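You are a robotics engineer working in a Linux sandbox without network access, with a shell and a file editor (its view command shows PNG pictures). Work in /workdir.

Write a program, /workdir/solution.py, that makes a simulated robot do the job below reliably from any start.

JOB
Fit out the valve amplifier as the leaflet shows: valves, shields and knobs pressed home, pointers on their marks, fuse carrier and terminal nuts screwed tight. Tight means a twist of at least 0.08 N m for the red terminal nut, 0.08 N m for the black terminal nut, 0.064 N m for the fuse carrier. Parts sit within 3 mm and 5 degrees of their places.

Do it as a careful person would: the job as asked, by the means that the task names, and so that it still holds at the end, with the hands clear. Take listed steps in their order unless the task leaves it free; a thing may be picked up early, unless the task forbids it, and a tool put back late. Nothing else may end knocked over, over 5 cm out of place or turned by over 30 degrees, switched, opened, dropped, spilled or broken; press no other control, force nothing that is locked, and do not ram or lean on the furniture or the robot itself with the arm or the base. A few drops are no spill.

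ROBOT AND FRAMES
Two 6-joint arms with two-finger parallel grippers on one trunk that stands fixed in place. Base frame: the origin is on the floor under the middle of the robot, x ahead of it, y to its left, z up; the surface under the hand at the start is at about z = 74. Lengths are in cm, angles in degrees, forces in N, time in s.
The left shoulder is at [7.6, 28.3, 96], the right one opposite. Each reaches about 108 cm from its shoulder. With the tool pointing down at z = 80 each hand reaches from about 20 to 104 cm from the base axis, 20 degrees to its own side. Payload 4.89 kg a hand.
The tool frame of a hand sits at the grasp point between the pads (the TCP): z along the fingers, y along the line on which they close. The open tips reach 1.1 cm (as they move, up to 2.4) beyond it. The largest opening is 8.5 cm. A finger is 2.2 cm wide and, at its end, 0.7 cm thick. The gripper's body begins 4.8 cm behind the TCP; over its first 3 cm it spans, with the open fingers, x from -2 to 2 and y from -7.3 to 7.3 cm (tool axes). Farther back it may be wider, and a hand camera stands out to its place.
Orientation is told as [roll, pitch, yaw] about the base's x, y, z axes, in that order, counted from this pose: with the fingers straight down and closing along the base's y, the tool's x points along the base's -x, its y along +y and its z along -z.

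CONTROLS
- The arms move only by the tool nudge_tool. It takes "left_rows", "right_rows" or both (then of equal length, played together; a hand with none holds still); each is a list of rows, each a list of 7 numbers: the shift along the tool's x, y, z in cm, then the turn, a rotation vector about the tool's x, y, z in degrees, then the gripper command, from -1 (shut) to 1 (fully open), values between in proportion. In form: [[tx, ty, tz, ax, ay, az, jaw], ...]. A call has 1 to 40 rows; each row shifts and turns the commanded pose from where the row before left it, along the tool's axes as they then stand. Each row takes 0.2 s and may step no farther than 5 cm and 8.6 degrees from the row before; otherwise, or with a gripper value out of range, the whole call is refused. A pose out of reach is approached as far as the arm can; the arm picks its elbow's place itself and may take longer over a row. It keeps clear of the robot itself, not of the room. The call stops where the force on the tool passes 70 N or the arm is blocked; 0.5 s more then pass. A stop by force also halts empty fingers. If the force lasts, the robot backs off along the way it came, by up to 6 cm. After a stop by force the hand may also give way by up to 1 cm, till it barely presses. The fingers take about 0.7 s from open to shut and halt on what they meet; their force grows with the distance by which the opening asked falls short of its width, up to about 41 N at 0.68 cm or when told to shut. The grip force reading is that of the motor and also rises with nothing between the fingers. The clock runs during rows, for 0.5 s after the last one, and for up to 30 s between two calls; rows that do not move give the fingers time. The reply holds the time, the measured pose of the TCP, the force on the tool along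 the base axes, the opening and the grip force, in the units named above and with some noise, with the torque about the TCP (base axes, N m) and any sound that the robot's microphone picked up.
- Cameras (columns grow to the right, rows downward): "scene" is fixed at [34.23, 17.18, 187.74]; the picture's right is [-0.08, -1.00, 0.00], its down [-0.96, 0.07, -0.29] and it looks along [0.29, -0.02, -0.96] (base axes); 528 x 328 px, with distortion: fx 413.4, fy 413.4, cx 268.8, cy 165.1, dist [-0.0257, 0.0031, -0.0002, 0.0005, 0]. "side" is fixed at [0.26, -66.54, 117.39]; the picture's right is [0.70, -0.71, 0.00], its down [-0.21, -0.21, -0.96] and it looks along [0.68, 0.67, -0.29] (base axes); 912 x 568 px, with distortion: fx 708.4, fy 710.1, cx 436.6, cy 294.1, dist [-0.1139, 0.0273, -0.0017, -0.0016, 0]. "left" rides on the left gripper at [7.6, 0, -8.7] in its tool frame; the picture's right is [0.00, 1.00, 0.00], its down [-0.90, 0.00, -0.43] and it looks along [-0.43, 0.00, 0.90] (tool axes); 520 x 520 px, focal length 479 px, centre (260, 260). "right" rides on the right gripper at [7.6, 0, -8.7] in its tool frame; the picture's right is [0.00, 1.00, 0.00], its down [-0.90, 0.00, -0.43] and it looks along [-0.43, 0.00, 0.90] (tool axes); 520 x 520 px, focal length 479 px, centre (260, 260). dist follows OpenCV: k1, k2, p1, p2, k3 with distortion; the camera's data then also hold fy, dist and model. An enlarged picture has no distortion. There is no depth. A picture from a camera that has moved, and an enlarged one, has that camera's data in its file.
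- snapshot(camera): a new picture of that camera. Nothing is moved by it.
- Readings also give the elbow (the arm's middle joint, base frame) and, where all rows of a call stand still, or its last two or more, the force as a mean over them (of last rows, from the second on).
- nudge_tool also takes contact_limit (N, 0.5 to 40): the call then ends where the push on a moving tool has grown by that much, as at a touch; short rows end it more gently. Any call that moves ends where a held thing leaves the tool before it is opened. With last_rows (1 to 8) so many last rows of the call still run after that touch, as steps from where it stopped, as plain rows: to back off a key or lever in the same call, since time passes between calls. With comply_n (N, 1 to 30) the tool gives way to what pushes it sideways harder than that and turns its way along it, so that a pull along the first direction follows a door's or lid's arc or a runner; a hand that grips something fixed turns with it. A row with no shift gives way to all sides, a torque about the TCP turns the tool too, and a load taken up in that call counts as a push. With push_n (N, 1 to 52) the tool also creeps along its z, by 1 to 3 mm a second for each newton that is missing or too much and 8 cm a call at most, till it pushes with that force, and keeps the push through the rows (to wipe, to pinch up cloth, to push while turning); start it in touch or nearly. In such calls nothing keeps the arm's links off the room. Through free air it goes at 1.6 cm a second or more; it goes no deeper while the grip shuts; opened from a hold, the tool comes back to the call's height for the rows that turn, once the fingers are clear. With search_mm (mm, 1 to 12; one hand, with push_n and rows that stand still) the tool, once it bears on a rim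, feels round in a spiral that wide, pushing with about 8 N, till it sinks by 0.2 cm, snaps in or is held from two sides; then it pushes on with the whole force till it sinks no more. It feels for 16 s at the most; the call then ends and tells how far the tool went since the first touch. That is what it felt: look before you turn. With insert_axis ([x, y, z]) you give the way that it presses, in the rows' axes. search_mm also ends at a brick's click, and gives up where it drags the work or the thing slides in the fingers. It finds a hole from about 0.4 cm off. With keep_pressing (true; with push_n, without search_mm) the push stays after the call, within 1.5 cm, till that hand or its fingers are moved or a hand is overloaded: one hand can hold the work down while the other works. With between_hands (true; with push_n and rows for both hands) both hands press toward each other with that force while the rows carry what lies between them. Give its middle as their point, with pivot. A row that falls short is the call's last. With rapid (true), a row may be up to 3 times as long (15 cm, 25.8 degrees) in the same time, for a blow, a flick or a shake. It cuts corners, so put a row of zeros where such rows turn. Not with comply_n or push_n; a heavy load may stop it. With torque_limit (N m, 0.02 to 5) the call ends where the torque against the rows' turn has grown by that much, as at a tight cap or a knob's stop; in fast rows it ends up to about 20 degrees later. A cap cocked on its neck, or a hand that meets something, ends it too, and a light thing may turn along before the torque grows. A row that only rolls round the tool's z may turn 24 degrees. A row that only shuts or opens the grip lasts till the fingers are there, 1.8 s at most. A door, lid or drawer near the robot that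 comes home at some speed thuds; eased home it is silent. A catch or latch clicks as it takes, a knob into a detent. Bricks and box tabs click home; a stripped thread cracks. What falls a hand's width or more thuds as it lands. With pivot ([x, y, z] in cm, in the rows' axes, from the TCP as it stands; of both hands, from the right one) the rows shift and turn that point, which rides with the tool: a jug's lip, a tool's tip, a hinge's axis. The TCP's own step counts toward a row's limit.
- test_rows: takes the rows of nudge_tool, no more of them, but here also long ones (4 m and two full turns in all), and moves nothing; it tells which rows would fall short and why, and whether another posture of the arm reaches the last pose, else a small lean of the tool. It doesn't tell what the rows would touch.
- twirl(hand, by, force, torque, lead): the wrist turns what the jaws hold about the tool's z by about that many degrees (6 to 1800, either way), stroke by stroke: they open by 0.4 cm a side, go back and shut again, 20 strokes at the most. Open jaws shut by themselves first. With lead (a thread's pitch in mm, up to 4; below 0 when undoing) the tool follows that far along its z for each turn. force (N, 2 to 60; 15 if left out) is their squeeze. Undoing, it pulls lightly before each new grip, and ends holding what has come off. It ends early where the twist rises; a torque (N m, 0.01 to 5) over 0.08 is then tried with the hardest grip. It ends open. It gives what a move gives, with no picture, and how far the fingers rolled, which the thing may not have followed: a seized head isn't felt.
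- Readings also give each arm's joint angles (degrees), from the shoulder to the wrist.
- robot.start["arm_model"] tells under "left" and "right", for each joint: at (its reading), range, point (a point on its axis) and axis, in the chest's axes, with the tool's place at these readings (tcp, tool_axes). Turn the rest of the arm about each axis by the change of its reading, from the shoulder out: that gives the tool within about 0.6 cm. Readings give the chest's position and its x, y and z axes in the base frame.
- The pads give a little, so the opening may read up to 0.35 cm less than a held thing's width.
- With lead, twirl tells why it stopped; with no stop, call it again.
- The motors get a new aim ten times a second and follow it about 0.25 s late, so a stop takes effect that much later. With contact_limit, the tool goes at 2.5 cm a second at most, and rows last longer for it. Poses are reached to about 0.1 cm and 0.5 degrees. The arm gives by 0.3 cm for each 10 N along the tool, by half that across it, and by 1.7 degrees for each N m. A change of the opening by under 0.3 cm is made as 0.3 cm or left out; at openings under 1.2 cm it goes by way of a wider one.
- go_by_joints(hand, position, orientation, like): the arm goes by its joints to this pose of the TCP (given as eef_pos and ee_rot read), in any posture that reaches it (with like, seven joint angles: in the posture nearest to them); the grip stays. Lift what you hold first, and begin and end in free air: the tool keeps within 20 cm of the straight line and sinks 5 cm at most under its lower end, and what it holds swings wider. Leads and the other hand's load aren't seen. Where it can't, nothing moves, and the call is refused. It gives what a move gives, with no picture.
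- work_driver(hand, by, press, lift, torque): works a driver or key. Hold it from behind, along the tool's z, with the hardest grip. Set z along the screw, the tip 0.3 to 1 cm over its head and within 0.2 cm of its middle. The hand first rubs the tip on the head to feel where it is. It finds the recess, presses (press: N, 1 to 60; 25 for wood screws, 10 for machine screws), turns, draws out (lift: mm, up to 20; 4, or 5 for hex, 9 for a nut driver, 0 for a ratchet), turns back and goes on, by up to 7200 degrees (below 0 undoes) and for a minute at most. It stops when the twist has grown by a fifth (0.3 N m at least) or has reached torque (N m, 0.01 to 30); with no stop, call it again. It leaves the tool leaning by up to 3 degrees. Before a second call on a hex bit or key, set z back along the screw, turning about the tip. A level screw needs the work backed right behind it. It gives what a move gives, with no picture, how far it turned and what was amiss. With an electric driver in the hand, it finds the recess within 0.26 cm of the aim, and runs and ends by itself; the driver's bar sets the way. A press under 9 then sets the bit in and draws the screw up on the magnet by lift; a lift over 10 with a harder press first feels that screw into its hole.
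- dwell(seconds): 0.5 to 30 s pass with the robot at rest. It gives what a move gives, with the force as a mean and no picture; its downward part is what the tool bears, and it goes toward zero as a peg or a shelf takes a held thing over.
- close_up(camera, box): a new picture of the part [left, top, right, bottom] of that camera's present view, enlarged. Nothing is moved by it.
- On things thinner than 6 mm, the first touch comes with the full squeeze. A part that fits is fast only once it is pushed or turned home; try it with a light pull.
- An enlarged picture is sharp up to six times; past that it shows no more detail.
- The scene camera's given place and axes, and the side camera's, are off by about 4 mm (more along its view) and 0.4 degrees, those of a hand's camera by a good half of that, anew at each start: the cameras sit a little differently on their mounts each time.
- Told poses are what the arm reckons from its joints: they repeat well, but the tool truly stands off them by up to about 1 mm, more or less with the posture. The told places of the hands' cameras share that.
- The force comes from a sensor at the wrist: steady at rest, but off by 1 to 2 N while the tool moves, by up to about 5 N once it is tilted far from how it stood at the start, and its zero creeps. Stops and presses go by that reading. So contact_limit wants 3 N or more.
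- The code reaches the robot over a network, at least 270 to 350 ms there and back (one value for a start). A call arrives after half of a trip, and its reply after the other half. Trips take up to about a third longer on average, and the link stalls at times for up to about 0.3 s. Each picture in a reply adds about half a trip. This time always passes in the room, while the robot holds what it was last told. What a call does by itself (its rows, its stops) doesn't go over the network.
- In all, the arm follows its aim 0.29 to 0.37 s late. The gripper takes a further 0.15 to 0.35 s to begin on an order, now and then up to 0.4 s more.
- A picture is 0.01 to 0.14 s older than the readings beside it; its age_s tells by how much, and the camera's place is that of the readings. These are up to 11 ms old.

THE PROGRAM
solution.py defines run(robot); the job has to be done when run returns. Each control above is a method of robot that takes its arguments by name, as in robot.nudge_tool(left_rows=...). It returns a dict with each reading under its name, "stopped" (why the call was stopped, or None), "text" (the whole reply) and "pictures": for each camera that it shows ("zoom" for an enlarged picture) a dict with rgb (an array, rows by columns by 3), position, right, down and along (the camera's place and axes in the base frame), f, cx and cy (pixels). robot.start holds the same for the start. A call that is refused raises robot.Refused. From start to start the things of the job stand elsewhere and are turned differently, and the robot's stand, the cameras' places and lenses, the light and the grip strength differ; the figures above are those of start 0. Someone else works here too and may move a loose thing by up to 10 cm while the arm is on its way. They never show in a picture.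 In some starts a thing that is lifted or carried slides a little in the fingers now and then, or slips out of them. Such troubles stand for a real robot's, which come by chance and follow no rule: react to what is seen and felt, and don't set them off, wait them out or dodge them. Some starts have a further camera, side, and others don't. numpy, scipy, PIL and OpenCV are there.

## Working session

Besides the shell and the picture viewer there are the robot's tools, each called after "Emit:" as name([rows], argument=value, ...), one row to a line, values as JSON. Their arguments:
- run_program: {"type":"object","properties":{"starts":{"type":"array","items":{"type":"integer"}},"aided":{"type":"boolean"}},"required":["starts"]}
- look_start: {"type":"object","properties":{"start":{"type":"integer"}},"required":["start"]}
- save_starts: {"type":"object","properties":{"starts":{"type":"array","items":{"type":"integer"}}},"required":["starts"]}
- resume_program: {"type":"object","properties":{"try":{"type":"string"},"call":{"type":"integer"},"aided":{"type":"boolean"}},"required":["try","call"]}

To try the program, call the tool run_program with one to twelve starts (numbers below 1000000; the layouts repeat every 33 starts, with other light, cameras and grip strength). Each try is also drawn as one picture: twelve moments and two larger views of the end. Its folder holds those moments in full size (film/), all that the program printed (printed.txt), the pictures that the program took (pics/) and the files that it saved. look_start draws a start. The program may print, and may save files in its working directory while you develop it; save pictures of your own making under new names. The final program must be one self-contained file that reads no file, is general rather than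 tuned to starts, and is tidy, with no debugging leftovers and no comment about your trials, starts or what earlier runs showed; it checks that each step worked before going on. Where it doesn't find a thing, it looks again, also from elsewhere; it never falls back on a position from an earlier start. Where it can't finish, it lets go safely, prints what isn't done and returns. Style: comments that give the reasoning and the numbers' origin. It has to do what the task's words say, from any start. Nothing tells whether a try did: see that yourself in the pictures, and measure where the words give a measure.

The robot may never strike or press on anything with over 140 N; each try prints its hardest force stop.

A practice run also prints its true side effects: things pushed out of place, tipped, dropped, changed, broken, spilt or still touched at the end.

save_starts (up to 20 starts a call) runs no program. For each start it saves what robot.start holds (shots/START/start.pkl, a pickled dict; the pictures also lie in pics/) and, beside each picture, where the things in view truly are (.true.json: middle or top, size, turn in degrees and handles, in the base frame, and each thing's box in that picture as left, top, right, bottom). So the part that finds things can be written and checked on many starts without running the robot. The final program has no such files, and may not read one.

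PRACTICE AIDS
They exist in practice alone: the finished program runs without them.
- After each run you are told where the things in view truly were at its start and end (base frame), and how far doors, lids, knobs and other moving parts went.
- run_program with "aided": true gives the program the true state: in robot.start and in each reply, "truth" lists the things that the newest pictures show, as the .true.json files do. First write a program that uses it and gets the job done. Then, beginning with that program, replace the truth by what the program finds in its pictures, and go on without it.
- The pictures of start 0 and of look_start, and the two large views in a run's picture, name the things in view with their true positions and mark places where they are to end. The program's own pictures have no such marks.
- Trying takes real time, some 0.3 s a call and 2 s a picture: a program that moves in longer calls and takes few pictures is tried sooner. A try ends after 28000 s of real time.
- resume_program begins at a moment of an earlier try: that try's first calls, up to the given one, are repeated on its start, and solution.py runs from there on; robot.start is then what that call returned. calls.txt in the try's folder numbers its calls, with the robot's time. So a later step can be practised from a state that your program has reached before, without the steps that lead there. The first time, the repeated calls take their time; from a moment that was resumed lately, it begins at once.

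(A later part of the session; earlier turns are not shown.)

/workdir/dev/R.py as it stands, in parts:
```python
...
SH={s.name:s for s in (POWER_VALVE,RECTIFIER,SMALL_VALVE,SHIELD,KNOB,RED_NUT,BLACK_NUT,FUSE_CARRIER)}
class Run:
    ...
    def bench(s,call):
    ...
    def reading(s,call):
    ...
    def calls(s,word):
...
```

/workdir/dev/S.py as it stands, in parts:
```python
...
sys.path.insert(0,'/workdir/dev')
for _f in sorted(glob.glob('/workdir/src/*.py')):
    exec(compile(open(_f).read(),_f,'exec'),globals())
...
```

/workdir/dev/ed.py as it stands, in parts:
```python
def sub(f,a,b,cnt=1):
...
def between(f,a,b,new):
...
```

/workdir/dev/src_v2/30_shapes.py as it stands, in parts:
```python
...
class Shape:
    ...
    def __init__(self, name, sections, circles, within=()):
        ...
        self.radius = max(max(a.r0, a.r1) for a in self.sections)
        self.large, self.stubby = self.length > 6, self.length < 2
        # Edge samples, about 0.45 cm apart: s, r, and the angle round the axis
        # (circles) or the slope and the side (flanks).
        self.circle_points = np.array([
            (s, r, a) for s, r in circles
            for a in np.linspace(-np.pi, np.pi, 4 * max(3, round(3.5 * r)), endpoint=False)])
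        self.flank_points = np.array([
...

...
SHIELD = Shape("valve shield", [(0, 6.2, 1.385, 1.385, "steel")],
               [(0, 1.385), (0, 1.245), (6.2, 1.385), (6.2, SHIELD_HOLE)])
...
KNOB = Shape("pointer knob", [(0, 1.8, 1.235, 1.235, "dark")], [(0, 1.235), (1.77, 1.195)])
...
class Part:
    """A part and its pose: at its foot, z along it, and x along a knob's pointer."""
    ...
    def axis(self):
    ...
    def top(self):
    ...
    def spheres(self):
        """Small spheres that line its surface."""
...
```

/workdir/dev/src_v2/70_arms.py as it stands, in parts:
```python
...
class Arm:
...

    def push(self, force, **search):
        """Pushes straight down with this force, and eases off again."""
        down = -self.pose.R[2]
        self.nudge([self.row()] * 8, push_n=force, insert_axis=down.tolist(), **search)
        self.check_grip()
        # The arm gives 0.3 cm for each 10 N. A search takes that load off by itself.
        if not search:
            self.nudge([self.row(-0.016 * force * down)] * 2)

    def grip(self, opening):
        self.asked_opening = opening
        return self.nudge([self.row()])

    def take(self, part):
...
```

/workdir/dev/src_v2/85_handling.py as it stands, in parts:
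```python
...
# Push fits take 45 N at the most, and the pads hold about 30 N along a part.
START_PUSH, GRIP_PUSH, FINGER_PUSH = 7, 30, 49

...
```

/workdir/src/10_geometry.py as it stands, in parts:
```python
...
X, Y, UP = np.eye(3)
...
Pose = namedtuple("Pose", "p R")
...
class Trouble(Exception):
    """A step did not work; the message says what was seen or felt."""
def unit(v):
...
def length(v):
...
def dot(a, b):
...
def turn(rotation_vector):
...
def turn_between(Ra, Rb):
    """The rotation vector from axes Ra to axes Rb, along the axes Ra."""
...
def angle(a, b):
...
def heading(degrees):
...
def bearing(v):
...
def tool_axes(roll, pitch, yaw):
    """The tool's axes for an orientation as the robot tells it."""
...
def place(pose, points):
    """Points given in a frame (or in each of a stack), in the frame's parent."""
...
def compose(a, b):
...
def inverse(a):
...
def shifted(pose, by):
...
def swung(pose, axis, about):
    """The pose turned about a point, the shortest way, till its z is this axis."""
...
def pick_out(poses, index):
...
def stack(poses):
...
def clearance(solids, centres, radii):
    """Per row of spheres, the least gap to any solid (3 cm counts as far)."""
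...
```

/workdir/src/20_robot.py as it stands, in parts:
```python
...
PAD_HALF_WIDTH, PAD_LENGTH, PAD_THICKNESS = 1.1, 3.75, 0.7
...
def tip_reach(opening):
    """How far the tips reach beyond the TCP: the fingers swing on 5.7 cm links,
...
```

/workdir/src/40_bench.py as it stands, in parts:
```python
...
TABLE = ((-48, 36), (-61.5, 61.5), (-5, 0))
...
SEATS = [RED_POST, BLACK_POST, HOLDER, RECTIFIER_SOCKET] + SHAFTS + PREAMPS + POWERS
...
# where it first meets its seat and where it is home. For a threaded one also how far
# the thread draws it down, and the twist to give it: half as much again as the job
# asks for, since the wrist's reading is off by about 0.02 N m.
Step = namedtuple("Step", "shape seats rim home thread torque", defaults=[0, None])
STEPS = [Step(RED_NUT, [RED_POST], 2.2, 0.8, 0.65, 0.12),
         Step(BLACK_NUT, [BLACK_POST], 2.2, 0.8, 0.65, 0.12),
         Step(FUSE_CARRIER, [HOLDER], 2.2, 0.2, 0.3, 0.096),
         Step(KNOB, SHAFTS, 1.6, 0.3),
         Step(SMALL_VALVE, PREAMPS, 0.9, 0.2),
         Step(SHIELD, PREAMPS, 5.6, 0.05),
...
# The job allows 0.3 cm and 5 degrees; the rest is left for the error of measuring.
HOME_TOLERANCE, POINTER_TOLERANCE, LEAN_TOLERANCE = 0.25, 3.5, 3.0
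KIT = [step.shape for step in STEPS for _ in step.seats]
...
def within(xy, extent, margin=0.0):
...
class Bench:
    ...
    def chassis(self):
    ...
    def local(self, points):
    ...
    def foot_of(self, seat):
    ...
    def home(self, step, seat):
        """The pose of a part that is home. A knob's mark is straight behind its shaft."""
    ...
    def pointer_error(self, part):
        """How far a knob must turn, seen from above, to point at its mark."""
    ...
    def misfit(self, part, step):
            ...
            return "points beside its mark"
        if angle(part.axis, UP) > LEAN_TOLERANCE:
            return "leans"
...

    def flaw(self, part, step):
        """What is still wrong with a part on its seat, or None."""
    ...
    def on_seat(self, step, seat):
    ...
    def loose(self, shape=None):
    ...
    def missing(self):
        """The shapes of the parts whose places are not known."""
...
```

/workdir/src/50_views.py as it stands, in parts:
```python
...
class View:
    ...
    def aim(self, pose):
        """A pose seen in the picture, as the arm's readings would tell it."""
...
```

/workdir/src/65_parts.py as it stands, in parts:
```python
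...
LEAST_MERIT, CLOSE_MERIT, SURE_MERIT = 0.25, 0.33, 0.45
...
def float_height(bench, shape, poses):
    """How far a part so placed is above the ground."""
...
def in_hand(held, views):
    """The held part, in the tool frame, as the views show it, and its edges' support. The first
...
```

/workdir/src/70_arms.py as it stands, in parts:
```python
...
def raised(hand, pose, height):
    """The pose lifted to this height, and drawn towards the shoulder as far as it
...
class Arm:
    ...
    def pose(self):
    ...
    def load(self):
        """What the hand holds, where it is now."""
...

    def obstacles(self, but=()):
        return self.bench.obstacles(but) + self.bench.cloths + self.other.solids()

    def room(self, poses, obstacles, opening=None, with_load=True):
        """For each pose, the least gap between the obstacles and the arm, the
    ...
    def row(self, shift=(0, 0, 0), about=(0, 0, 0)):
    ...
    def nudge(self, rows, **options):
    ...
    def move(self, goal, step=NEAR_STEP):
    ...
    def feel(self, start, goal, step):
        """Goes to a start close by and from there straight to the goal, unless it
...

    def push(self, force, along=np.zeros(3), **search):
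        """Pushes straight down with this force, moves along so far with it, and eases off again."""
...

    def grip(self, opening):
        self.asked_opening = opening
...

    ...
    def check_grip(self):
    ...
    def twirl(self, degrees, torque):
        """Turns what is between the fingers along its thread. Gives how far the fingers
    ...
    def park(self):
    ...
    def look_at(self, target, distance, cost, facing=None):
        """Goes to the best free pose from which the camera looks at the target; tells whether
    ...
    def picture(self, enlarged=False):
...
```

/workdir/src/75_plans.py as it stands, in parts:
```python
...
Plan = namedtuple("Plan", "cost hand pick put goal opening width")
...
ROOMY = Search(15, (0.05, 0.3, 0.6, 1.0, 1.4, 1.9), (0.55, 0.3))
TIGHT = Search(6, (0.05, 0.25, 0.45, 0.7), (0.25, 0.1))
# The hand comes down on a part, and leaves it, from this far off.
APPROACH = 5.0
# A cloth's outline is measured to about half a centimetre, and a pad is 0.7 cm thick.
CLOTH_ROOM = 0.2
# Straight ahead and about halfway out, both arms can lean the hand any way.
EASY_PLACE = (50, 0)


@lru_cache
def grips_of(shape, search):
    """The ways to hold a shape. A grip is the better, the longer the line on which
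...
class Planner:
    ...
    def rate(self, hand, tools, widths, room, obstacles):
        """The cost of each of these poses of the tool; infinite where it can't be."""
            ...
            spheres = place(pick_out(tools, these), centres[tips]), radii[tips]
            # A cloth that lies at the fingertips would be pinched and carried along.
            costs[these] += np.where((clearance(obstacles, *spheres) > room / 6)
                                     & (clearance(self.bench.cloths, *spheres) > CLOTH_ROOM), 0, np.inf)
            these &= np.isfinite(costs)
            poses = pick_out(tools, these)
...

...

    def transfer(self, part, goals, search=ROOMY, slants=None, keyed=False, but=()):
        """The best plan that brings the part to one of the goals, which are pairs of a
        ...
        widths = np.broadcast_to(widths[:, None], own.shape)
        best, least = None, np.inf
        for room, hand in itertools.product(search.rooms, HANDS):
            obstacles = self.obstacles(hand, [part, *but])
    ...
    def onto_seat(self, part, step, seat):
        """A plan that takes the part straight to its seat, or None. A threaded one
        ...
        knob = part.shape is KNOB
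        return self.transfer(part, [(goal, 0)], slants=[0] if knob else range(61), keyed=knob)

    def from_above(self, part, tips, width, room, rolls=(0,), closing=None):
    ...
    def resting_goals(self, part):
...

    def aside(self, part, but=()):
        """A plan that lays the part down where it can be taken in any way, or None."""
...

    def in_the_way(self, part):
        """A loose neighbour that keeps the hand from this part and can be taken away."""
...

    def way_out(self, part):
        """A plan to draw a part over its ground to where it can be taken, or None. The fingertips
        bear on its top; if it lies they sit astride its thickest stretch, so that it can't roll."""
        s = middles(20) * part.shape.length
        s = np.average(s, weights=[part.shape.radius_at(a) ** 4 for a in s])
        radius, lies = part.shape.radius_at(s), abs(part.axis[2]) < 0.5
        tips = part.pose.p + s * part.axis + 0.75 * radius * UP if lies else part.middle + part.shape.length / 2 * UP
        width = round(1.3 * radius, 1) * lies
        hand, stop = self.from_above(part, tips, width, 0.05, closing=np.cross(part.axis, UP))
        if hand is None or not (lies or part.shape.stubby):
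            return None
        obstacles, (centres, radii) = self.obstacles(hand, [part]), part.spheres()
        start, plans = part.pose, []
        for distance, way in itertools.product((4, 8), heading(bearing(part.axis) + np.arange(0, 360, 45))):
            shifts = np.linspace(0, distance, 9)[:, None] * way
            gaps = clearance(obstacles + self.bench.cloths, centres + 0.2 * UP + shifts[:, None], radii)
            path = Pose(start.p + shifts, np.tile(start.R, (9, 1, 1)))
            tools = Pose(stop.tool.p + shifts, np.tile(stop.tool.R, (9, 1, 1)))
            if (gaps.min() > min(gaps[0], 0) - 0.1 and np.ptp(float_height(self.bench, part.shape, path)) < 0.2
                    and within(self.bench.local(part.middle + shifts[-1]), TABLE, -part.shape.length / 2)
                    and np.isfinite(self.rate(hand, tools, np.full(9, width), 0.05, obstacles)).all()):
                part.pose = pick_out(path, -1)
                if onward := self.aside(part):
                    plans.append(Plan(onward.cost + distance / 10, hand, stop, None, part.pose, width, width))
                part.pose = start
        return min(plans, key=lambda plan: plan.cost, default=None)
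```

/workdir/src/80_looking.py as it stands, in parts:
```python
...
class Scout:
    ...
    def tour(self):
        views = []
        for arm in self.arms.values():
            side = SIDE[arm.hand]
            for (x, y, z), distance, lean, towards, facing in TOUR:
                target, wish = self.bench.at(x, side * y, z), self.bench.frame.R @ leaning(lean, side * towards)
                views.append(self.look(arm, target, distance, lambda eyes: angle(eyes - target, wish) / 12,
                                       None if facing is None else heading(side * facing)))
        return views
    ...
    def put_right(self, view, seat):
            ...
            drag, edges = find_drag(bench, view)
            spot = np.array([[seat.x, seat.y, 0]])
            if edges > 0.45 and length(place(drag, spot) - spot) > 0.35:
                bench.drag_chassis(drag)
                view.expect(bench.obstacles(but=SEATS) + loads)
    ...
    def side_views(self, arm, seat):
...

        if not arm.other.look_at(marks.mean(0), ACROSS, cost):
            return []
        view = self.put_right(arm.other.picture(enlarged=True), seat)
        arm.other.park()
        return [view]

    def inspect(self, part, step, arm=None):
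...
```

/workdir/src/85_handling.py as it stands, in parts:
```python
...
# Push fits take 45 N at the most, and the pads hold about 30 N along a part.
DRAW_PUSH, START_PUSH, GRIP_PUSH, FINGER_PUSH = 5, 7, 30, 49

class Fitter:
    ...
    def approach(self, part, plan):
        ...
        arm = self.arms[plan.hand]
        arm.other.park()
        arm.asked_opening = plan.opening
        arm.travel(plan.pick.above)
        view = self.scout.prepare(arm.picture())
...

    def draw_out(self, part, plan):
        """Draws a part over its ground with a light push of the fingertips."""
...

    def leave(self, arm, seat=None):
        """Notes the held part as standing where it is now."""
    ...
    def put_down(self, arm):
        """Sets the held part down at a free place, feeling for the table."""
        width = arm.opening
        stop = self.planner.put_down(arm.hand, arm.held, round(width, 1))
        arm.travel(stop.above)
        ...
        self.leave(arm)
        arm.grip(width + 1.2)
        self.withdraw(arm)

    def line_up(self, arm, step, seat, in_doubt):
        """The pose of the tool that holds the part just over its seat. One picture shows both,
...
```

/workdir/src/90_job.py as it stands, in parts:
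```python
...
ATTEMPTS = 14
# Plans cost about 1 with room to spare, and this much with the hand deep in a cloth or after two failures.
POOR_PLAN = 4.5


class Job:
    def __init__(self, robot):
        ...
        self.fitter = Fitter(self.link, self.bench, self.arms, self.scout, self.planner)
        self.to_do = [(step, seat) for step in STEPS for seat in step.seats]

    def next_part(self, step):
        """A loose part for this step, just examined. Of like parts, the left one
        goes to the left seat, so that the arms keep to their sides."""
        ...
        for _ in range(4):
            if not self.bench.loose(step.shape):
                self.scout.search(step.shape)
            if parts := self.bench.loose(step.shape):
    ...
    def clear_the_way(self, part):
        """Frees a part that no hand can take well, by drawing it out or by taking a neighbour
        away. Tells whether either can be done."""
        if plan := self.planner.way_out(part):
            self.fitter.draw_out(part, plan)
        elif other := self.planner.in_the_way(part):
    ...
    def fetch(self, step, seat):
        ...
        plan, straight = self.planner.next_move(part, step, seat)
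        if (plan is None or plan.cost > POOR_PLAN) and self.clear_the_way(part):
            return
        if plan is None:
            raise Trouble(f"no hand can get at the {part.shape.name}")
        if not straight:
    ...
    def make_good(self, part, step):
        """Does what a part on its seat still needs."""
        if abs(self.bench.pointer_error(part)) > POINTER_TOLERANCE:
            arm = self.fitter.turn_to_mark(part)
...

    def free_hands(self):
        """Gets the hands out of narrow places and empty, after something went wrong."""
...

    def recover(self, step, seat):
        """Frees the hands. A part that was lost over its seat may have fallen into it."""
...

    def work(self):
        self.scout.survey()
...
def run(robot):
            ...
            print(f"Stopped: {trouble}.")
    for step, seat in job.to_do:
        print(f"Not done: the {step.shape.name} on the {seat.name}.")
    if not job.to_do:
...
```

View /workdir/view/a.png

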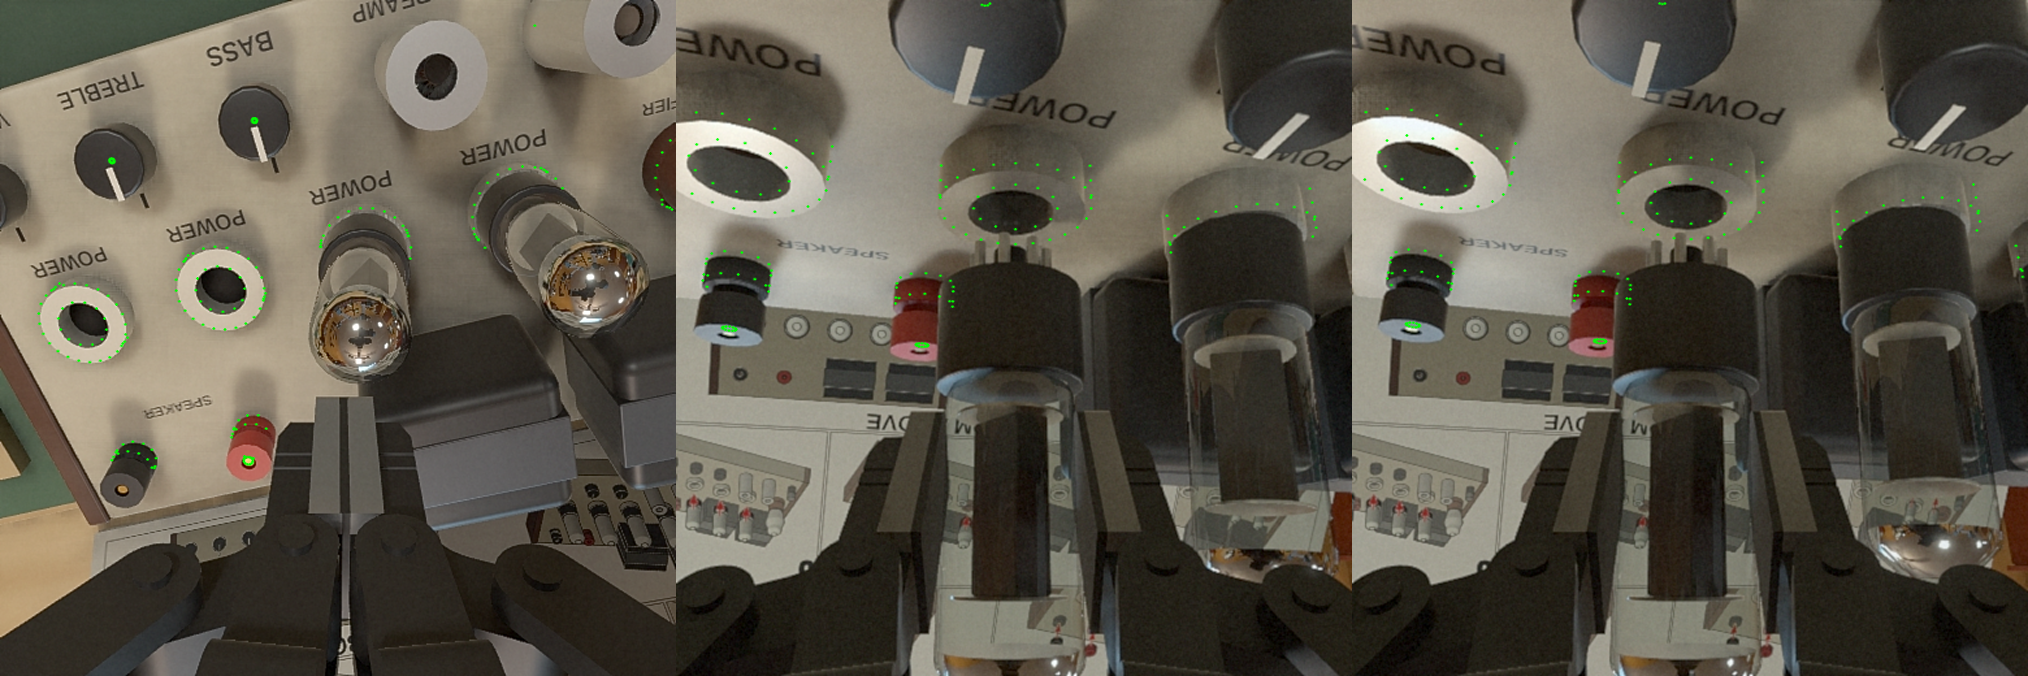

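```bash
cd /workdir; for r in 015_start34 015_start36 015_start37 015_start38 015_start39 015_start42 015_start43 015_start48; do echo "## $r"; python dev/n.py $r | awk '/== [0-9]+ valve shield/{p=1} /== [0-9]+ rect/{p=0} p' | grep -E "push_n|TROUBLE|on_seat|==" | cut -c1-190 | head -14; done
```

```text
## 015_start34
[979 t2688] == 8 valve shield -> left preamp socket
[992 t2740] . nudge l {'push_n': 30} [76.75 15.56 85.76] F [1.9 1. 6.7] w 2.76 went: [-0.02, 0.02, 0.01]
[995 t2744] on_seat(1) None
[998 t2748] on_seat(2) None
[1000 t2752] on_seat(3) None
[1015 t2812] . nudge l {'push_n': 30} [75.48 15.71 84.57] F [2.1 2.4 3.8] w 2.67 went: [0.0, 0.19, -0.95]; stopped in row 8 (left hand): it sank and bears again, or is held from two sides; t
[1018 t2815] on_seat(1) [ 0.04 -0.06 2.34] tilt 0.7 yaw -0.1 edges 0.52
[1024 t2833] . nudge l {'push_n': 49} [76.13 16.75 86.13] F [ 0.1 -0.4 1.7] w 0.0
[1027 t2836] on_seat(1) None
[1029 t2839] on_seat(2) None
[1031 t2843] on_seat(3) None
[1050 t2889] TROUBLE the hand met something on its way to the valve shield
[1064 t2927] TROUBLE the hand met something on its way to the valve shield
[1079 t2975] TROUBLE the hand met something on its way to the valve shield
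## 015_start36
[211 t928] == 8 valve shield -> left preamp socket
[226 t976] . nudge l {'push_n': 30} [65.36 12.74 85.85] F [-0.3 1.4 1.3] w 2.73 went: [0.13, 0.25, 0.02]; stopped in row 8 (left hand): it sank and bears again, or is held from two sides; th
[229 t980] on_seat(1) [ 0.04 -0.05 0.07] tilt 0.9 yaw -0.1 edges 0.71
[234 t994] . nudge l {'push_n': 49} [66.19 11.84 88.48] F [-8.7 1.5 49.8] w 0.0 heard: snap
[237 t998] on_seat(1) [ 0. -0. -0.05] tilt 0.2 yaw -0.1 edges 0.67
[237 t998] == 9 valve shield -> right preamp socket
[252 t1052] . nudge r {'push_n': 30} [64.48 6.33 82.76] F [1.6 1.5 1.6] w 2.73 went: [-0.02, -0.04, 0.0]; stopped in row 8 (right hand): it sank and bears again, or is held from two sides; t
[255 t1056] on_seat(1) [ 0.02 -0.03 0.05] tilt 0.2 yaw -0.1 edges 0.74
[261 t1073] . nudge r {'push_n': 49} [66.28 6.29 88.47] F [-10.1 -6.9 49.3] w 0.0 heard: snap
[264 t1076] on_seat(1) [-0.03 0. -0.04] tilt 0.2 yaw -0.1 edges 0.64
## 015_start37
[295 t1120] == 8 valve shield -> left preamp socket
[311 t1176] . nudge r {'push_n': 30} [64.69 7.69 85.22] F [-1.3 -0.6 -3.1] w 2.69 went: [0.06, -0.11, -0.77]; stopped in row 8 (right hand): it sank and bears again, or is held from two side
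[314 t1180] on_seat(1) [ 0.03 -0.02 0.04] tilt 0.5 yaw -0.1 edges 0.85
[319 t1196] . nudge r {'push_n': 49} [66.12 6.86 88.5 ] F [-9. -8.3 49. ] w 0.0 heard: snap
[322 t1199] on_seat(1) [-0.01 0. -0.07] tilt 0.2 yaw -0.1 edges 0.65
[322 t1199] == 9 valve shield -> right preamp socket
[336 t1242] . nudge r {'push_n': 30} [64.59 1.44 82.72] F [-0.7 -0.6 -3.5] w 2.73 went: [0.1, -0.11, -0.99]; heard: snap; stopped in row 8 (right hand): it sank and bears again, or is held f
[339 t1246] on_seat(1) [ 0.05 -0.03 -0.08] tilt 0.6 yaw -0.1 edges 0.80
## 015_start38
[224 t950] == 8 valve shield -> left preamp socket
[243 t1011] . nudge r {'push_n': 30} [76.19 -4.28 83.26] F [-0.4 -0.4 5.4] w 2.73 went: [0.0, 0.25, -0.81]; stopped in row 8 (right hand): it sank and bears again, or is held from two sides;
[246 t1016] on_seat(1) [0.03 0.03 0. ] tilt 0.4 yaw 0.0 edges 0.75
[252 t1032] . nudge r {'push_n': 49} [76.24 -3.09 88.55] F [-10.7 -4.1 49.3] w 0.0 heard: snap
[255 t1036] on_seat(1) [-0.02 0. -0.06] tilt 0.2 yaw 0.0 edges 0.58
[255 t1036] == 9 valve shield -> right preamp socket
[283 t1124] . nudge r {'push_n': 30} [77.2 -9.52 85.8 ] F [-3.1 -0.2 7.8] w 2.73 went: [-0.15, -0.12, -0.81]; stopped in row 8 (right hand): it sank and bears again, or is held from two side
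[286 t1129] on_seat(1) [-0.02 0.05 -0. ] tilt 0.5 yaw 0.0 edges 0.67
[291 t1145] . nudge r {'push_n': 49} [76.25 -8.52 88.55] F [-11.5 -3.7 50.1] w 0.0 heard: snap
[294 t1149] on_seat(1) [-0.02 0.01 -0.06] tilt 0.1 yaw 0.0 edges 0.56
## 015_start39
[232 t993] == 8 valve shield -> left preamp socket
[248 t1049] . nudge l {'push_n': 30} [76.24 7.88 82.98] F [0.2 0.5 0.8] w 2.71 went: [-0.04, -0.25, -0.9]; heard: snap; stopped in row 8 (left hand): it sank and bears again, or is held from
[251 t1053] on_seat(1) [-0. -0.02 -0.11] tilt 0.1 yaw -0.0 edges 0.76
[251 t1053] == 9 valve shield -> right preamp socket
[267 t1103] . nudge r {'push_n': 30} [74.59 1.37 85.14] F [-3.4 1.6 2. ] w 2.69 went: [0.13, -0.13, -0.78]; stopped in row 8 (right hand): it sank and bears again, or is held from two sides;
[270 t1107] on_seat(1) [ 0.05 -0.02 0.04] tilt 0.9 yaw -0.0 edges 0.72
[276 t1128] . nudge l {'push_n': 49} [76.31 1.38 88.54] F [-10. 5.4 48.7] w 0.0 heard: snap
[279 t1132] on_seat(1) [-0.01 -0. -0.06] tilt 0.1 yaw -0.0 edges 0.72
## 015_start42
[326 t1286] == 8 valve shield -> left preamp socket
[342 t1339] . nudge l {'push_n': 30} [65.42 2.6 85.41] F [-2.8 -0.2 2.1] w 2.73 went: [0.04, 0.13, -0.9]; heard: snap; stopped in row 8 (left hand): it sank and bears again, or is held from 
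[345 t1343] on_seat(1) [ 0.01 -0. -0.07] tilt 0.0 yaw 0.1 edges 0.66
[345 t1343] == 9 valve shield -> right preamp socket
[360 t1395] . nudge r {'push_n': 30} [64.54 -3.68 82.69] F [-0.6 0.5 3.3] w 2.73 went: [0.17, -0.01, -1.03]; heard: snap; stopped in row 8 (right hand): it sank and bears again, or is held f
[363 t1399] on_seat(1) [ 0.1 -0.01 -0.08] tilt 0.6 yaw 0.1 edges 0.81
## 015_start43
[283 t1177] == 8 valve shield -> left preamp socket
[302 t1230] . nudge l {'push_n': 30} [59.61 12.2 82.78] F [-5.4 3.5 1.1] w 2.71 went: [0.09, -0.04, -0.84]; stopped in row 8 (left hand): it sank and bears again, or is held from two sides; 
[305 t1234] on_seat(1) [ 0.08 -0.05 0.04] tilt 0.6 yaw -0.1 edges 0.83
[311 t1251] . nudge l {'push_n': 49} [61.26 11.74 88.49] F [-10.9 4.6 48.7] w 0.0 heard: snap
[314 t1255] on_seat(1) [-0. -0.01 -0.05] tilt 0.1 yaw -0.1 edges 0.69
[314 t1255] == 9 valve shield -> right preamp socket
[330 t1310] . nudge l {'push_n': 30} [59.37 6.39 82.87] F [-4.2 1. -3.2] w 2.71 went: [0.03, 0.06, -1.01]; heard: snap; stopped in row 8 (left hand): it sank and bears again, or is held from
[333 t1314] on_seat(1) [ 0.08 -0.02 -0.08] tilt 0.9 yaw -0.1 edges 0.71
## 015_start48
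[204 t943] == 8 valve shield -> left preamp socket
[220 t1010] . nudge r {'push_n': 30} [72.15 6.04 85.55] F [ 7.2 -1.3 7.3] w 2.74 went: [-0.03, -0.23, -0.01]
[223 t1014] on_seat(1) [-0.07 0.01 0.02] tilt 0.1 yaw 0.0 edges 0.68
[229 t1032] . nudge r {'push_n': 49} [71.22 6.76 88.51] F [-6.5 -6.3 49.8] w 0.0 heard: snap
[232 t1036] on_seat(1) [-0.01 -0.01 -0.06] tilt 0.1 yaw 0.0 edges 0.57
[232 t1036] == 9 valve shield -> right preamp socket
[246 t1091] . nudge r {'push_n': 30} [72.12 0.59 85.02] F [-9.8 5.7 9. ] w 2.66 went: [0.03, -0.3, -0.06]
[249 t1096] on_seat(1) [-0.02 0.02 0.02] tilt 0.1 yaw 0.0 edges 0.69
[255 t1114] . nudge r {'push_n': 49} [71.15 1.42 88.5 ] F [-12.3 -7.5 50.4] w 0.0 heard: snap
[258 t1118] on_seat(1) [-0.02 0.01 -0.04] tilt 0.1 yaw 0.0 edges 0.58
```

```bash
cd /workdir/dev; cat > pr.py <<'E'
from R import *
import re
for d in sorted(glob.glob('/workdir/runs/01[5-9]_*')+glob.glob('/workdir/runs/0[2-9]*')):
    name=os.path.basename(d)
    if len(sys.argv)>1 and not name.startswith(sys.argv[1]): continue
    r=Run(name); heads=r.calls('== '); out=[]
    for i,(c,a,rep,*_) in enumerate(r.log):
        if a.get('push_n')==49:
            h='left' if 'left_rows' in a else 'right'
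            m=re.search(r'== \d+ (.*) -> (.*)',[l for c0,l in heads if c0<=i][-1]); seat={a.name:a for a in SEATS}[m[2]]
            step=[s for s in STEPS if s.shape is SH[m[1]]][0]; b=r.bench(i)
            p=Pose(np.array(rep[h+'_eef_pos']),tool_axes(*rep[h+'_ee_rot']))
            tip=p.p+tip_reach(0)*p.R[:,2]; top=b.home(step,seat).p+step.shape.length*UP
            out.append(f"{m[1].split()[0][:3]}{m[1].split()[1][0]} {tip[2]-top[2]:+.2f}/{length((tip-top)[:2]):.1f}{'S' if 'snap' in str(rep.get('heard')) else ''}")
    print(name,' | '.join(out))
E
python pr.py
```

```text
015_start34 poik +0.03/0.3 | poik +0.01/0.0S | vals -2.53/0.1
015_start36 vals -0.12/0.1S | vals -0.13/0.1S
015_start37 vals -0.16/0.2S | powv -0.05/0.0S
015_start38 vals -0.09/0.2S | vals -0.09/0.1S
015_start39 poik -0.03/0.1S | vals -0.10/0.0S
015_start42 poik -0.10/0.1S
015_start43 poik -0.02/0.2S | vals -0.16/0.1S
015_start48 vals -0.14/0.1S | vals -0.15/0.1S | powv +0.08/0.3S | powv -0.04/0.1
015_start49 poik -0.05/0.2S | poik -0.12/0.1S | vals -0.25/0.1S
015_start51 recv +0.06/0.2S
015_start52 poik +0.01/0.1S | vals -0.09/0.1S | powv -0.01/0.2S | powv +0.01/0.1S | powv +0.20/0.4
015_start64 poik -0.05/0.1S | vals -0.16/0.1STraceback (most recent call last):
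  File "/workdir/dev/pr.py", line 6, in <module>
    r=Run(name); heads=r.calls('== '); out=[]
  File "/workdir/dev/R.py", line 6, in __init__
    s.dir=glob.glob('/workdir/runs/'+name)[0]; s.log=pickle.load(open(s.dir+'/log.pkl','rb')); s.states=pickle.load(open(s.dir+'/states.pkl','rb'))
                                                                 ~~~~^^^^^^^^^^^^^^^^^^^^^^^
FileNotFoundError: [Errno 2] No such file or directory: '/workdir/runs/016_start18/log.pkl'
```

```bash
cd /workdir; cp -r src dev/src_v3; cd dev; cat > /tmp/edit1.py <<'E'
import sys; sys.path.insert(0,'/workdir/dev')
from ed import *
S='/workdir/src/'
# ---- shapes: where a hand takes a standing part from above
sub(S+'30_shapes.py','''        self.large, self.stubby = self.length > 6, self.length < 2
''','''        self.large, self.stubby = self.length > 6, self.length < 2
        # From above it is taken by its topmost straight stretch: the fingertips'
        # height there, and its width.
        top = [a for a in self.sections if a.r0 == a.r1][-1]
        self.handle, self.handle_width = max(top.s0 + 0.2, top.s1 - 2.3), 2 * top.r0
''')
# ---- bench
sub(S+'40_bench.py','''the twist to give it: half as much again as the job
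# asks for, since the wrist's reading is off by about 0.02 N m.''','''the twist to give it: half as much again as the job
# asks for, as a margin for the error of the wrist's reading.''')
sub(S+'40_bench.py','HOME_TOLERANCE, POINTER_TOLERANCE, LEAN_TOLERANCE = 0.25, 3.5, 3.0','HOME_TOLERANCE, ANGLE_TOLERANCE = 0.25, 3.5')
sub(S+'40_bench.py','> POINTER_TOLERANCE','> ANGLE_TOLERANCE'); sub(S+'40_bench.py','> LEAN_TOLERANCE','> ANGLE_TOLERANCE')
# ---- arms
sub(S+'70_arms.py','''        return self.bench.obstacles(but) + self.bench.cloths + self.other.solids()
''','''        # While the other arm works, this one gives it a wide berth: the robot's own
        # guard stops the arms well before they would touch.
        berth = 5.0 if self.other.held else 0.0
        other = [replace(solid, half=solid.half + berth) for solid in self.other.solids()]
        return self.bench.obstacles() + self.bench.cloths + other
''')
sub(S+'70_arms.py','def obstacles(self, but=()):','def obstacles(self):')
between(S+'70_arms.py','    def push(self','    def grip(self','''    def push(self, force, **search):
        """Pushes straight down with this force, and eases off again. Gives the
        height of the fingertips under the load."""
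        down = -self.pose.R[2]
        self.nudge([self.row()] * 8, push_n=force, insert_axis=down.tolist(), **search)
        self.check_grip()
        height = self.pose.p[2] - tip_reach(self.opening) * down[2]
        # The arm gives 0.3 cm for each 10 N. A search takes that load off by itself.
        if not search:
            self.nudge([self.row(-0.016 * force * down)] * 2)
        return height

''')
# ---- plans
P=S+'75_plans.py'
sub(P,'''EASY_PLACE = (50, 0)
''','''EASY_PLACE = (50, 0)
# A plan costs about 1 with room to spare. From this cost on it is a last resort: the
# fingers would shut on a cloth, or the like has already failed twice.
POOR_PLAN = 4.5
''')
sub(P,'''            costs[these] += np.where((clearance(obstacles, *spheres) > room / 6)
                                     & (clearance(self.bench.cloths, *spheres) > CLOTH_ROOM), 0, np.inf)
''','''            pinches = clearance(self.bench.cloths, *spheres) < CLOTH_ROOM
            costs[these] += np.where(clearance(obstacles, *spheres) > room / 6, POOR_PLAN * pinches, np.inf)
''')
sub(P,'# A cloth that lies at the fingertips would be pinched','# A cloth that lies at the fingertips may be pinched')
sub(P,'search=ROOMY, slants=None, keyed=False, but=()):','search=ROOMY, limit=POOR_PLAN, slants=None, keyed=False, but=()):')
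sub(P,'''        best, least = None, np.inf
        for room, hand in''','''        best, least = None, limit
        for room, hand in''')
sub(P,"return self.transfer(part, [(goal, 0)], slants","return self.transfer(part, [(goal, 0)], limit=np.inf, slants")
between(P,'    def aside(self','    def in_the_way','''    def aside(self, part, limit=POOR_PLAN, but=()):
        """A plan that lays the part down where it can be taken in any way, or None."""
        goals = self.resting_goals(part)
        return (self.transfer(part, goals, ROOMY, limit, but=but)
                or self.transfer(part, goals, TIGHT, limit, but=but))

    def next_move(self, part, step, seat):
        """The plan to carry out next, or None, and whether it ends on the seat: a detour
        by way of a free place pays if the straight way needs a very poor grip."""
        straight = self.onto_seat(part, step, seat)
        if straight and straight.cost < 2.6:
            return straight, True
        aside = self.aside(part)
        if straight and aside:
            before, part.pose = part.pose, aside.goal
            onward = self.onto_seat(part, step, seat)
            part.pose = before
            if not onward or aside.cost + onward.cost + 0.8 > straight.cost:
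                return straight, True
        elif straight and straight.cost < POOR_PLAN:
            return straight, True
        return aside, False

''')
between(P,'    def way_out(self',None,'''    def way_out(self, part):
        """A plan to shove a part over its ground to where it can be taken, or None. The
        fingers come down behind it a little apart, so that it can't slip past them."""
        start, (centres, radii) = part.pose, part.spheres()
        if abs(part.axis[2]) > 0.5 and not part.shape.stubby:
            return None
        width, plans = round(1.2 * part.shape.radius, 1), []
        for way in heading(bearing(part.axis) + np.arange(0, 360, 45)):
            behind = (dot(centres - part.middle, way) - radii).min() - PAD_HALF_WIDTH - SHOVE_GAP
            tips = np.append((part.middle + behind * way)[:2], (centres[:, 2] - radii).min() + 0.5)
            hand, stop = self.from_above(part, tips, width, 0.05, closing=np.cross(way, UP))
            for distance in (3, 6, 9) if hand else ():
                shifts, obstacles = np.linspace(0, distance, 9)[:, None] * way, self.obstacles(hand, [part])
                path, tools = (Pose(a.p + shifts, np.tile(a.R, (9, 1, 1))) for a in (start, stop.tool))
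                # The part must not get any closer to what it touches already, though a cloth gives way.
                gaps = [clearance(solids, centres + 0.2 * UP + shifts[:, None], radii)
                        for solids in (obstacles, self.bench.cloths)]
                hand_cost = self.rate(hand, tools, np.full(9, width), 0.05, obstacles).mean()
                if (any(gap.min() < min(gap[0], 0) - give for gap, give in zip(gaps, (0.1, 0.7)))
                        or np.ptp(float_height(self.bench, part.shape, path)) > 0.2 or np.isinf(hand_cost)
                        or not within(self.bench.local(part.middle + shifts[-1]), TABLE, -part.shape.length)):
                    break
                part.pose = pick_out(path, -1)
                if onward := self.aside(part):
                    # Shoved across its axis, a part that lies rolls on.
                    cost = onward.cost + hand_cost / 4 + distance / 10 + 2 * length(np.cross(way, part.axis))
                    plans.append(Plan(cost, hand, stop, None, part.pose, width, width))
                part.pose = start
        return min(plans, key=lambda plan: plan.cost, default=None)
''')
sub(P,'''APPROACH = 5.0
''','''APPROACH = 5.0
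# To shove a part, the fingers come down this far behind it.
SHOVE_GAP = 0.4
''')
# ---- looking
L=S+'80_looking.py'
sub(L,'''            spot = np.array([[seat.x, seat.y, 0]])
            if edges > 0.45 and length(place(drag, spot) - spot) > 0.35:
''','''            spot = np.array([seat.x, seat.y, 0])
            shift = bench.chassis.R @ (drag.p + drag.R @ spot - spot)
            if edges > 0.45 and length(np.cross(shift, unit(view.camera.p - bench.foot_of(seat)))) > 0.33:
''')
sub(L,'''        if not arm.other.look_at(marks.mean(0), ACROSS, cost):
            return []
        view = self.put_right(arm.other.picture(enlarged=True), seat)
        arm.other.park()
        return [view]
''','''        views = []
        with suppress(Trouble):
            if arm.other.look_at(marks.mean(0), ACROSS, cost):
                views.append(self.put_right(arm.other.picture(enlarged=True), seat))
        arm.other.park()
        return views
''')
# ---- handling
H=S+'85_handling.py'
sub(H,'DRAW_PUSH, START_PUSH, GRIP_PUSH, FINGER_PUSH = 5, 7, 30, 49','START_PUSH, GRIP_PUSH, FINGER_PUSH = 7, 30, 49')
between(H,'    def draw_out(self','    def leave(self','''    def shove(self, part, plan):
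        """Shoves a part over its ground with the fingertips, unless something holds it up."""
        by = plan.goal.p - part.pose.p
        arm = self.approach(part, plan)[0]
        start, gap = arm.pose, SHOVE_GAP * unit(by)
        arm.feel(start, shifted(start, by + gap), 0.4)
        arm.move(shifted(arm.pose, -gap))
        part.pose = shifted(part.pose, arm.pose.p - start.p)
        self.withdraw(arm)

''')
sub(H,'''        width = arm.opening
        stop =''','''        arm.other.park()
        width = arm.opening
        stop =''')
between(H,'    def line_up(self',None,'''    def line_up(self, arm, step, seat):
        """The pose of the tool that holds the part just over its seat. The pictures show
        both, so that the errors of the cameras' places drop out. If that pose is far from
        the present one, the hand goes there and looks again."""
        name = step.shape.name
        for _ in range(4):
            views = [self.scout.view_of_seat(arm, seat), *self.scout.side_views(arm, seat)]
            seen, edges = in_hand(arm.held, views)
            if edges < LEAST_MERIT:
                raise Trouble(f"the {name} can't be made out between the fingers")
            arm.held = seen
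            now = compose(views[0].tool, seen.pose)
            goal = shifted(self.bench.home(step, seat), (step.rim - step.home + HOVER) * UP)
            if step.shape is not KNOB:
                goal = Pose(goal.p, swung(now, UP, now.p).R)
            tool = views[0].aim(compose(goal, inverse(seen.pose)))
            ends = stack([tool, shifted(tool, -HOVER * UP)])
            if arm.room(ends, arm.obstacles(), with_load=False).min() < -0.1:
                raise Trouble(f"the {name} has slid too far in the fingers")
            if length(goal.p - now.p) < 0.45 and length(turn_between(goal.R, now.R)) < 3:
                return tool
            arm.move(tool)
        raise Trouble(f"the {name} does not come to rest over the {seat.name}")

    def insert(self, arm, plan, step, seat):
        """Lowers the held part into its seat. A push fit is pushed home as far as the
        grip can, and a threaded part is set on its thread. Gives the part."""
        snaps, travel = self.link.snaps, step.rim - step.home - step.thread
        force = START_PUSH if step.thread else GRIP_PUSH
        arm.travel(raised(arm.hand, plan.put.tool, plan.put.tool.p[2] + travel + HOVER))
        for attempt in range(3):
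            start = self.line_up(arm, step, seat)
            end = shifted(start, -(HOVER + travel) * UP)
            arm.feel(start, shifted(end, -0.6 * UP), 0.2 if travel < 3 else 0.3)
            short = arm.pose.p[2] - end.p[2]
            # A shield has half a millimetre of play round its socket, so it has to feel its
            # way over that. Other parts do so only as a last resort, since it tugs at the chassis.
            if short > 0.5 and (attempt == 2 or (step.shape is SHIELD and short < 1.3)):
                arm.push(force, search_mm=3)
            elif short > 0.2 or not step.thread:
                arm.push(force)
            short, snapped = arm.pose.p[2] - end.p[2], self.link.snaps > snaps
            # A nut that goes down too far has gone beside its post.
            if abs(short) < 0.35 if step.thread else snapped or short < min(travel - 0.3, 1.3):
                part = self.leave(arm, seat)
                part.fast = snapped and not step.thread
                return part
            arm.move(start)
        self.planner.failed.append(plan.put.tool)
        raise Trouble(f"the {step.shape.name} does not find its way onto the {seat.name}")

    def come_down(self, part, height, width, **wishes):
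        """Lowers a hand from above till its fingertips are at this height on a part that
        stands on its seat: open round it if it is this wide there, else shut. Gives the arm."""
        tips = part.pose.p + height * part.axis
        hand, stop = self.planner.from_above(part, tips, width, 0.55 if width else 0.05, **wishes)
        if hand is None:
            raise Trouble(f"no hand can get at the {part.shape.name} from above")
        arm = self.arms[hand]
        arm.other.park()
        arm.travel(shifted(stop.above, 0.5 * UP))
        arm.grip(width and width + 1.1)
        view = self.scout.view_of_seat(arm, part.seat)
        tool, above = map(view.aim, stop)
        if arm.feel(above, tool, 0.3) and width and arm.pose.p[2] > tool.p[2] + 0.4:
            self.planner.failed.append(stop.tool)
            raise Trouble(f"the hand met something on its way to the {part.shape.name}")
        return arm

    def surround(self, part, **wishes):
        return self.come_down(part, part.shape.handle, part.shape.handle_width, **wishes)

    def let_go(self, arm, width):
        arm.grip(width + 1.1)
        self.withdraw(arm)

    def press(self, part, step):
        """Presses a part home with the shut fingertips on its top. No push fit takes more
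        than this, so one that is felt to be right down is fast. Gives the arm."""
        arm = self.come_down(part, part.shape.length, 0)
        top = self.bench.home(step, part.seat).p[2] + part.shape.length
        part.fast = abs(arm.push(FINGER_PUSH) - top) < 0.4
        self.withdraw(arm)
        return arm

    def straighten(self, part):
        """Sets a part upright that leans in its seat, and pushes it in. The open fingers
        nudge it over its foot before they shut. Gives the arm."""
        lean, snaps = part.axis * (X + Y), self.link.snaps
        arm = self.surround(part, closing=unit(lean))
        arm.feel(arm.pose, shifted(arm.pose, -part.shape.handle * lean), 0.1)
        arm.grip(0)
        arm.push(GRIP_PUSH)
        part.fast |= self.link.snaps > snaps
        self.let_go(arm, part.shape.handle_width)
        return arm

    def screw(self, part, step, arm=None):
        """Screws a part tight, with the hand that still holds it from above if there
        is one. Gives the arm."""
        arm = arm or self.surround(part, rolls=range(0, 181, 15))
        if part.fast:
            # It went tight before it was home, so it sits askew: back it off first.
            arm.twirl(-720, 2 * step.torque)
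        # A call gives about three turns, and the longest thread has six and a half.
        # It is tight once a fresh grip can't turn it any farther.
        rolled = (arm.twirl(1800, step.torque) for _ in range(7))
        part.fast = any(degrees is not None and degrees < 60 for degrees in rolled)
        self.withdraw(arm)
        return arm

    def turn_to_mark(self, knob):
        """Turns a knob on its shaft till it points at its mark. Gives the arm."""
        error = self.bench.pointer_error(knob)
        arm = self.surround(knob, rolls=(0, -15 * round(error / 15)))
        arm.grip(0)
        arm.move(Pose(arm.pose.p, turn(error * UP) @ arm.pose.R))
        self.let_go(arm, KNOB.handle_width)
        return arm
''')
sub(H,'''        arm.grip(width + 1.2)
        self.withdraw(arm)
''','''        self.let_go(arm, width)
''')
# ---- job
J=S+'90_job.py'
sub(J,'''# Plans cost about 1 with room to spare, and this much with the hand deep in a cloth or after two failures.
POOR_PLAN = 4.5
''','')
sub(J,'''        self.to_do = [(step, seat) for step in STEPS for seat in step.seats]
''','''        self.to_do = [(step, seat) for step in STEPS for seat in step.seats]
        # A knob turns at a touch, and the later steps bring the hands close to them.
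        self.to_do += [(step, seat) for step, seat in self.to_do if step.shape is KNOB]
''')
sub(J,'''            if not self.bench.loose(step.shape):
''','''            if step.shape in self.bench.missing():
''')
sub(J,'by drawing it out or','by shoving it out or'); sub(J,'self.fitter.draw_out(','self.fitter.shove(')
sub(J,'''        if (plan is None or plan.cost > POOR_PLAN) and self.clear_the_way(part):
            return
        if plan is None:
''','''        if plan is None and self.clear_the_way(part):
            return
        plan = plan or self.planner.aside(part, limit=np.inf)
        if plan is None:
''')
between(J,'        if abs(self.bench.pointer_error(part))','    def free_hands','''        if abs(self.bench.pointer_error(part)) > ANGLE_TOLERANCE:
            arm = self.fitter.turn_to_mark(part)
        elif step.thread:
            arm = self.fitter.screw(part, step)
        elif angle(part.axis, UP) > ANGLE_TOLERANCE:
            arm = self.fitter.straighten(part)
        else:
            arm = self.fitter.press(part, step)
        self.scout.inspect(part, step, arm)

''')
between(J,'    def recover(self','    def work(self','''    def take_stock(self, step, seat):
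        """Frees the hands, and looks at what should be on the seat. A part that was lost
        over its seat may have fallen into it."""
        self.free_hands()
        home, lost_at = self.bench.home(step, seat), self.scout.last_seen.get(step.shape)
        if step.shape in self.bench.missing() and lost_at is not None and length((lost_at - home.p)[:2]) < 1.5:
            self.bench.parts.append(Part(step.shape, home, seat))
        if part := self.bench.on_seat(step, seat):
            self.scout.inspect(part, step)

    def fit(self, step, seat):
        """Works at one seat till its part is home, whatever goes wrong on the way."""
        unsure = True
        for _ in range(ATTEMPTS):
            try:
                if unsure:
                    self.take_stock(step, seat)
                unsure, part = False, self.bench.on_seat(step, seat)
                if part is None:
                    problem = f"the {step.shape.name} is not on the {seat.name}"
                    self.fetch(step, seat)
                elif flaw := self.bench.flaw(part, step):
                    problem = f"the {step.shape.name} {flaw}"
                    self.make_good(part, step)
                else:
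                    return
            except Trouble as trouble:
                unsure, problem = True, trouble
        raise Trouble(problem)

''')
sub(J,'    for step, seat in job.to_do:','    for step, seat in dict.fromkeys((step.shape, seat) for step, seat in job.to_do):')
sub(J,'    for step, seat in dict.fromkeys(','    for shape, seat in dict.fromkeys(')
sub(J,'print(f"Not done: the {step.shape.name} on','print(f"Not done: the {shape.name} on')
E
python /tmp/edit1.py; grep -n "obstacles(" ../src/*.py | grep "arm.obstacles(\|self.obstacles(" | grep -v "()" | grep -v "hand"; grep -n "TOLERANCE" ../src/*.py; cat S.py
```

```text
../src/40_bench.py:52:HOME_TOLERANCE, ANGLE_TOLERANCE = 0.25, 3.5
../src/40_bench.py:130:        if abs(self.pointer_error(part)) > ANGLE_TOLERANCE:
../src/40_bench.py:132:        if angle(part.axis, UP) > ANGLE_TOLERANCE:
../src/40_bench.py:134:        if part.fast and part.pose.p[2] > self.home(step, part.seat).p[2] + HOME_TOLERANCE:
../src/90_job.py:67:        if abs(self.bench.pointer_error(part)) > ANGLE_TOLERANCE:
../src/90_job.py:71:        elif angle(part.axis, UP) > ANGLE_TOLERANCE:
"""from S import *  -> everything of the present sources."""
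import sys,glob
sys.path.insert(0,'/workdir/dev')
for _f in sorted(glob.glob('/workdir/src/*.py')):
    exec(compile(open(_f).read(),_f,'exec'),globals())
np.set_printoptions(precision=2,suppress=True,linewidth=200)
```

```bash
cd /workdir/dev; cat > t7.py <<'E'
from R import *
for name in ('017_start84','017_start81'):
    r=Run(name)
    for i,(c,a,rep,*_) in enumerate(r.log):
        if a.get('push_n',0)>=30:
            h='left' if 'left_rows' in a else 'right'; n=r.log[i+1][2]
            R=tool_axes(*rep[h+'_ee_rot'])
            print(i+1,a['push_n'],'lean %.0f'%angle(R[:,2],-UP),np.array(rep[h+'_ft_force']),'->',np.array(n[h+'_ft_force']),'moved',np.array(n[h+'_eef_pos'])-rep[h+'_eef_pos'],rep.get('heard',''),n.get('heard',''))
E
python t7.py
```

```text
183 30 lean 0 [-8.1  1.7 29.8] -> [-4.2 -1.1 11.5] moved [0. 0. 0.] snap 
215 30 lean 1 [-7.7  4.  30.9] -> [-2.7  0.9 11.6] moved [ 0.    0.   -0.01] snap 
243 30 lean 1 [-7.7  3.1 29.6] -> [-2.5  0.3  9.7] moved [0.01 0.   0.  ] snap 
329 30 lean 31 [-9.   4.  30.4] -> [-3.   1.8 11.6] moved [ 0.07 -0.04  0.02]  
339 49 lean 1 [-7.4 -6.1 48.9] -> [ 1.1 -0.8 20. ] moved [0.08 0.03 0.04] snap 
365 30 lean 60 [-5.  -2.2 28.3] -> [-3.5 -1.7 11.5] moved [ 0.1  -0.03  0.04]  
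375 49 lean 1 [-7.  -3.4 48.8] -> [-1.  -0.7 21. ] moved [ 0.03 -0.03  0.03]  
389 49 lean 1 [-10.    3.3  45.6] -> [-1.3  4.5 17.8] moved [ 0.05 -0.12 -0.01]  
433 30 lean 46 [-6.4 -0.6 30. ] -> [-2.6  0.   9.3] moved [-0.01 -0.02  0.01] snap 
450 30 lean 0 [-6.8  2.3 30.4] -> [-3.   1.1 11.3] moved [ 0.02 -0.01  0.  ]  
497 30 lean 1 [-8.9  3.  31.9] -> [-3.7 -1.5 11.3] moved [0. 0. 0.] snap 
548 49 lean 1 [-0.8  5.8 48.9] -> [ 0.7  3.6 20.9] moved [-0.08 -0.05  0.02] snap 
577 30 lean 46 [-0.4  0.3 29.7] -> [ 0.4  0.5 12.3] moved [ 0.02 -0.01  0.01] snap 
595 30 lean 1 [-5.3  2.9 29.5] -> [-2.5  1.6 13.5] moved [0.01 0.   0.  ]  
646 30 lean 0 [-9.4  5.8 30.7] -> [-5.3  3.9 14.4] moved [-0.01  0.01  0.  ] snap 
206 30 lean 1 [-5.9  4.4 28.4] -> [-2.5  1.8 10.4] moved [ 0.01 -0.01 -0.02] snap 
242 30 lean 1 [-5.1  2.6 29.3] -> [ 2.3  0.4 10.7] moved [0.01 0.   0.  ] snap 
323 30 lean 31 [-8.2  1.5 29.4] -> [-3.6  1.4 12.6] moved [ 0.06 -0.01  0.02]  
334 49 lean 1 [-9.7 -5.5 49.1] -> [-3.1 -1.5 19.2] moved [0.03 0.01 0.02]  
348 49 lean 1 [-12.2   0.9  48.4] -> [-5.   0.9 21.6] moved [ 0.02 -0.18  0.04]  
374 30 lean 31 [-7.3 -2.6 29.8] -> [-0.7  0.4 11.2] moved [ 0.09 -0.01  0.02]  
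384 49 lean 0 [-12.9   2.1  49.3] -> [-4.9  1.7 19.1] moved [ 0.04 -0.14  0.02]  
398 49 lean 1 [-8.1 -3.8 49. ] -> [ 0.5  0.7 18.5] moved [0.1  0.   0.02] snap 
426 30 lean 1 [-3.8  4.9 30.5] -> [ 1.1  3.2 11.7] moved [ 0.01 -0.01  0.  ] snap 
454 30 lean 47 [-7.2  3.8 28.8] -> [-4.2  0.7 11.6] moved [0. 0. 0.] snap 
471 30 lean 0 [-5.8  3.5 29.5] -> [-2.7  1.9 12.7] moved [0. 0. 0.]  
539 49 lean 2 [ 3.4 -1.2 49.1] -> [ 3.9  1.  22.1] moved [-0.12 -0.03  0.02] snap 
566 30 lean 62 [-8.3 -0.2 30.6] -> [-2.5 -1.3  9. ] moved [0.01 0.04 0.03]  
583 30 lean 0 [-7.9 -1.4 30.3] -> [-3.7  0.2 11.4] moved [0.01 0.   0.  ] snap 
647 30 lean 0 [-4.2  0.8 29.9] -> [-0.8  1.8 12.7] moved [0. 0. 0.] snap 
```

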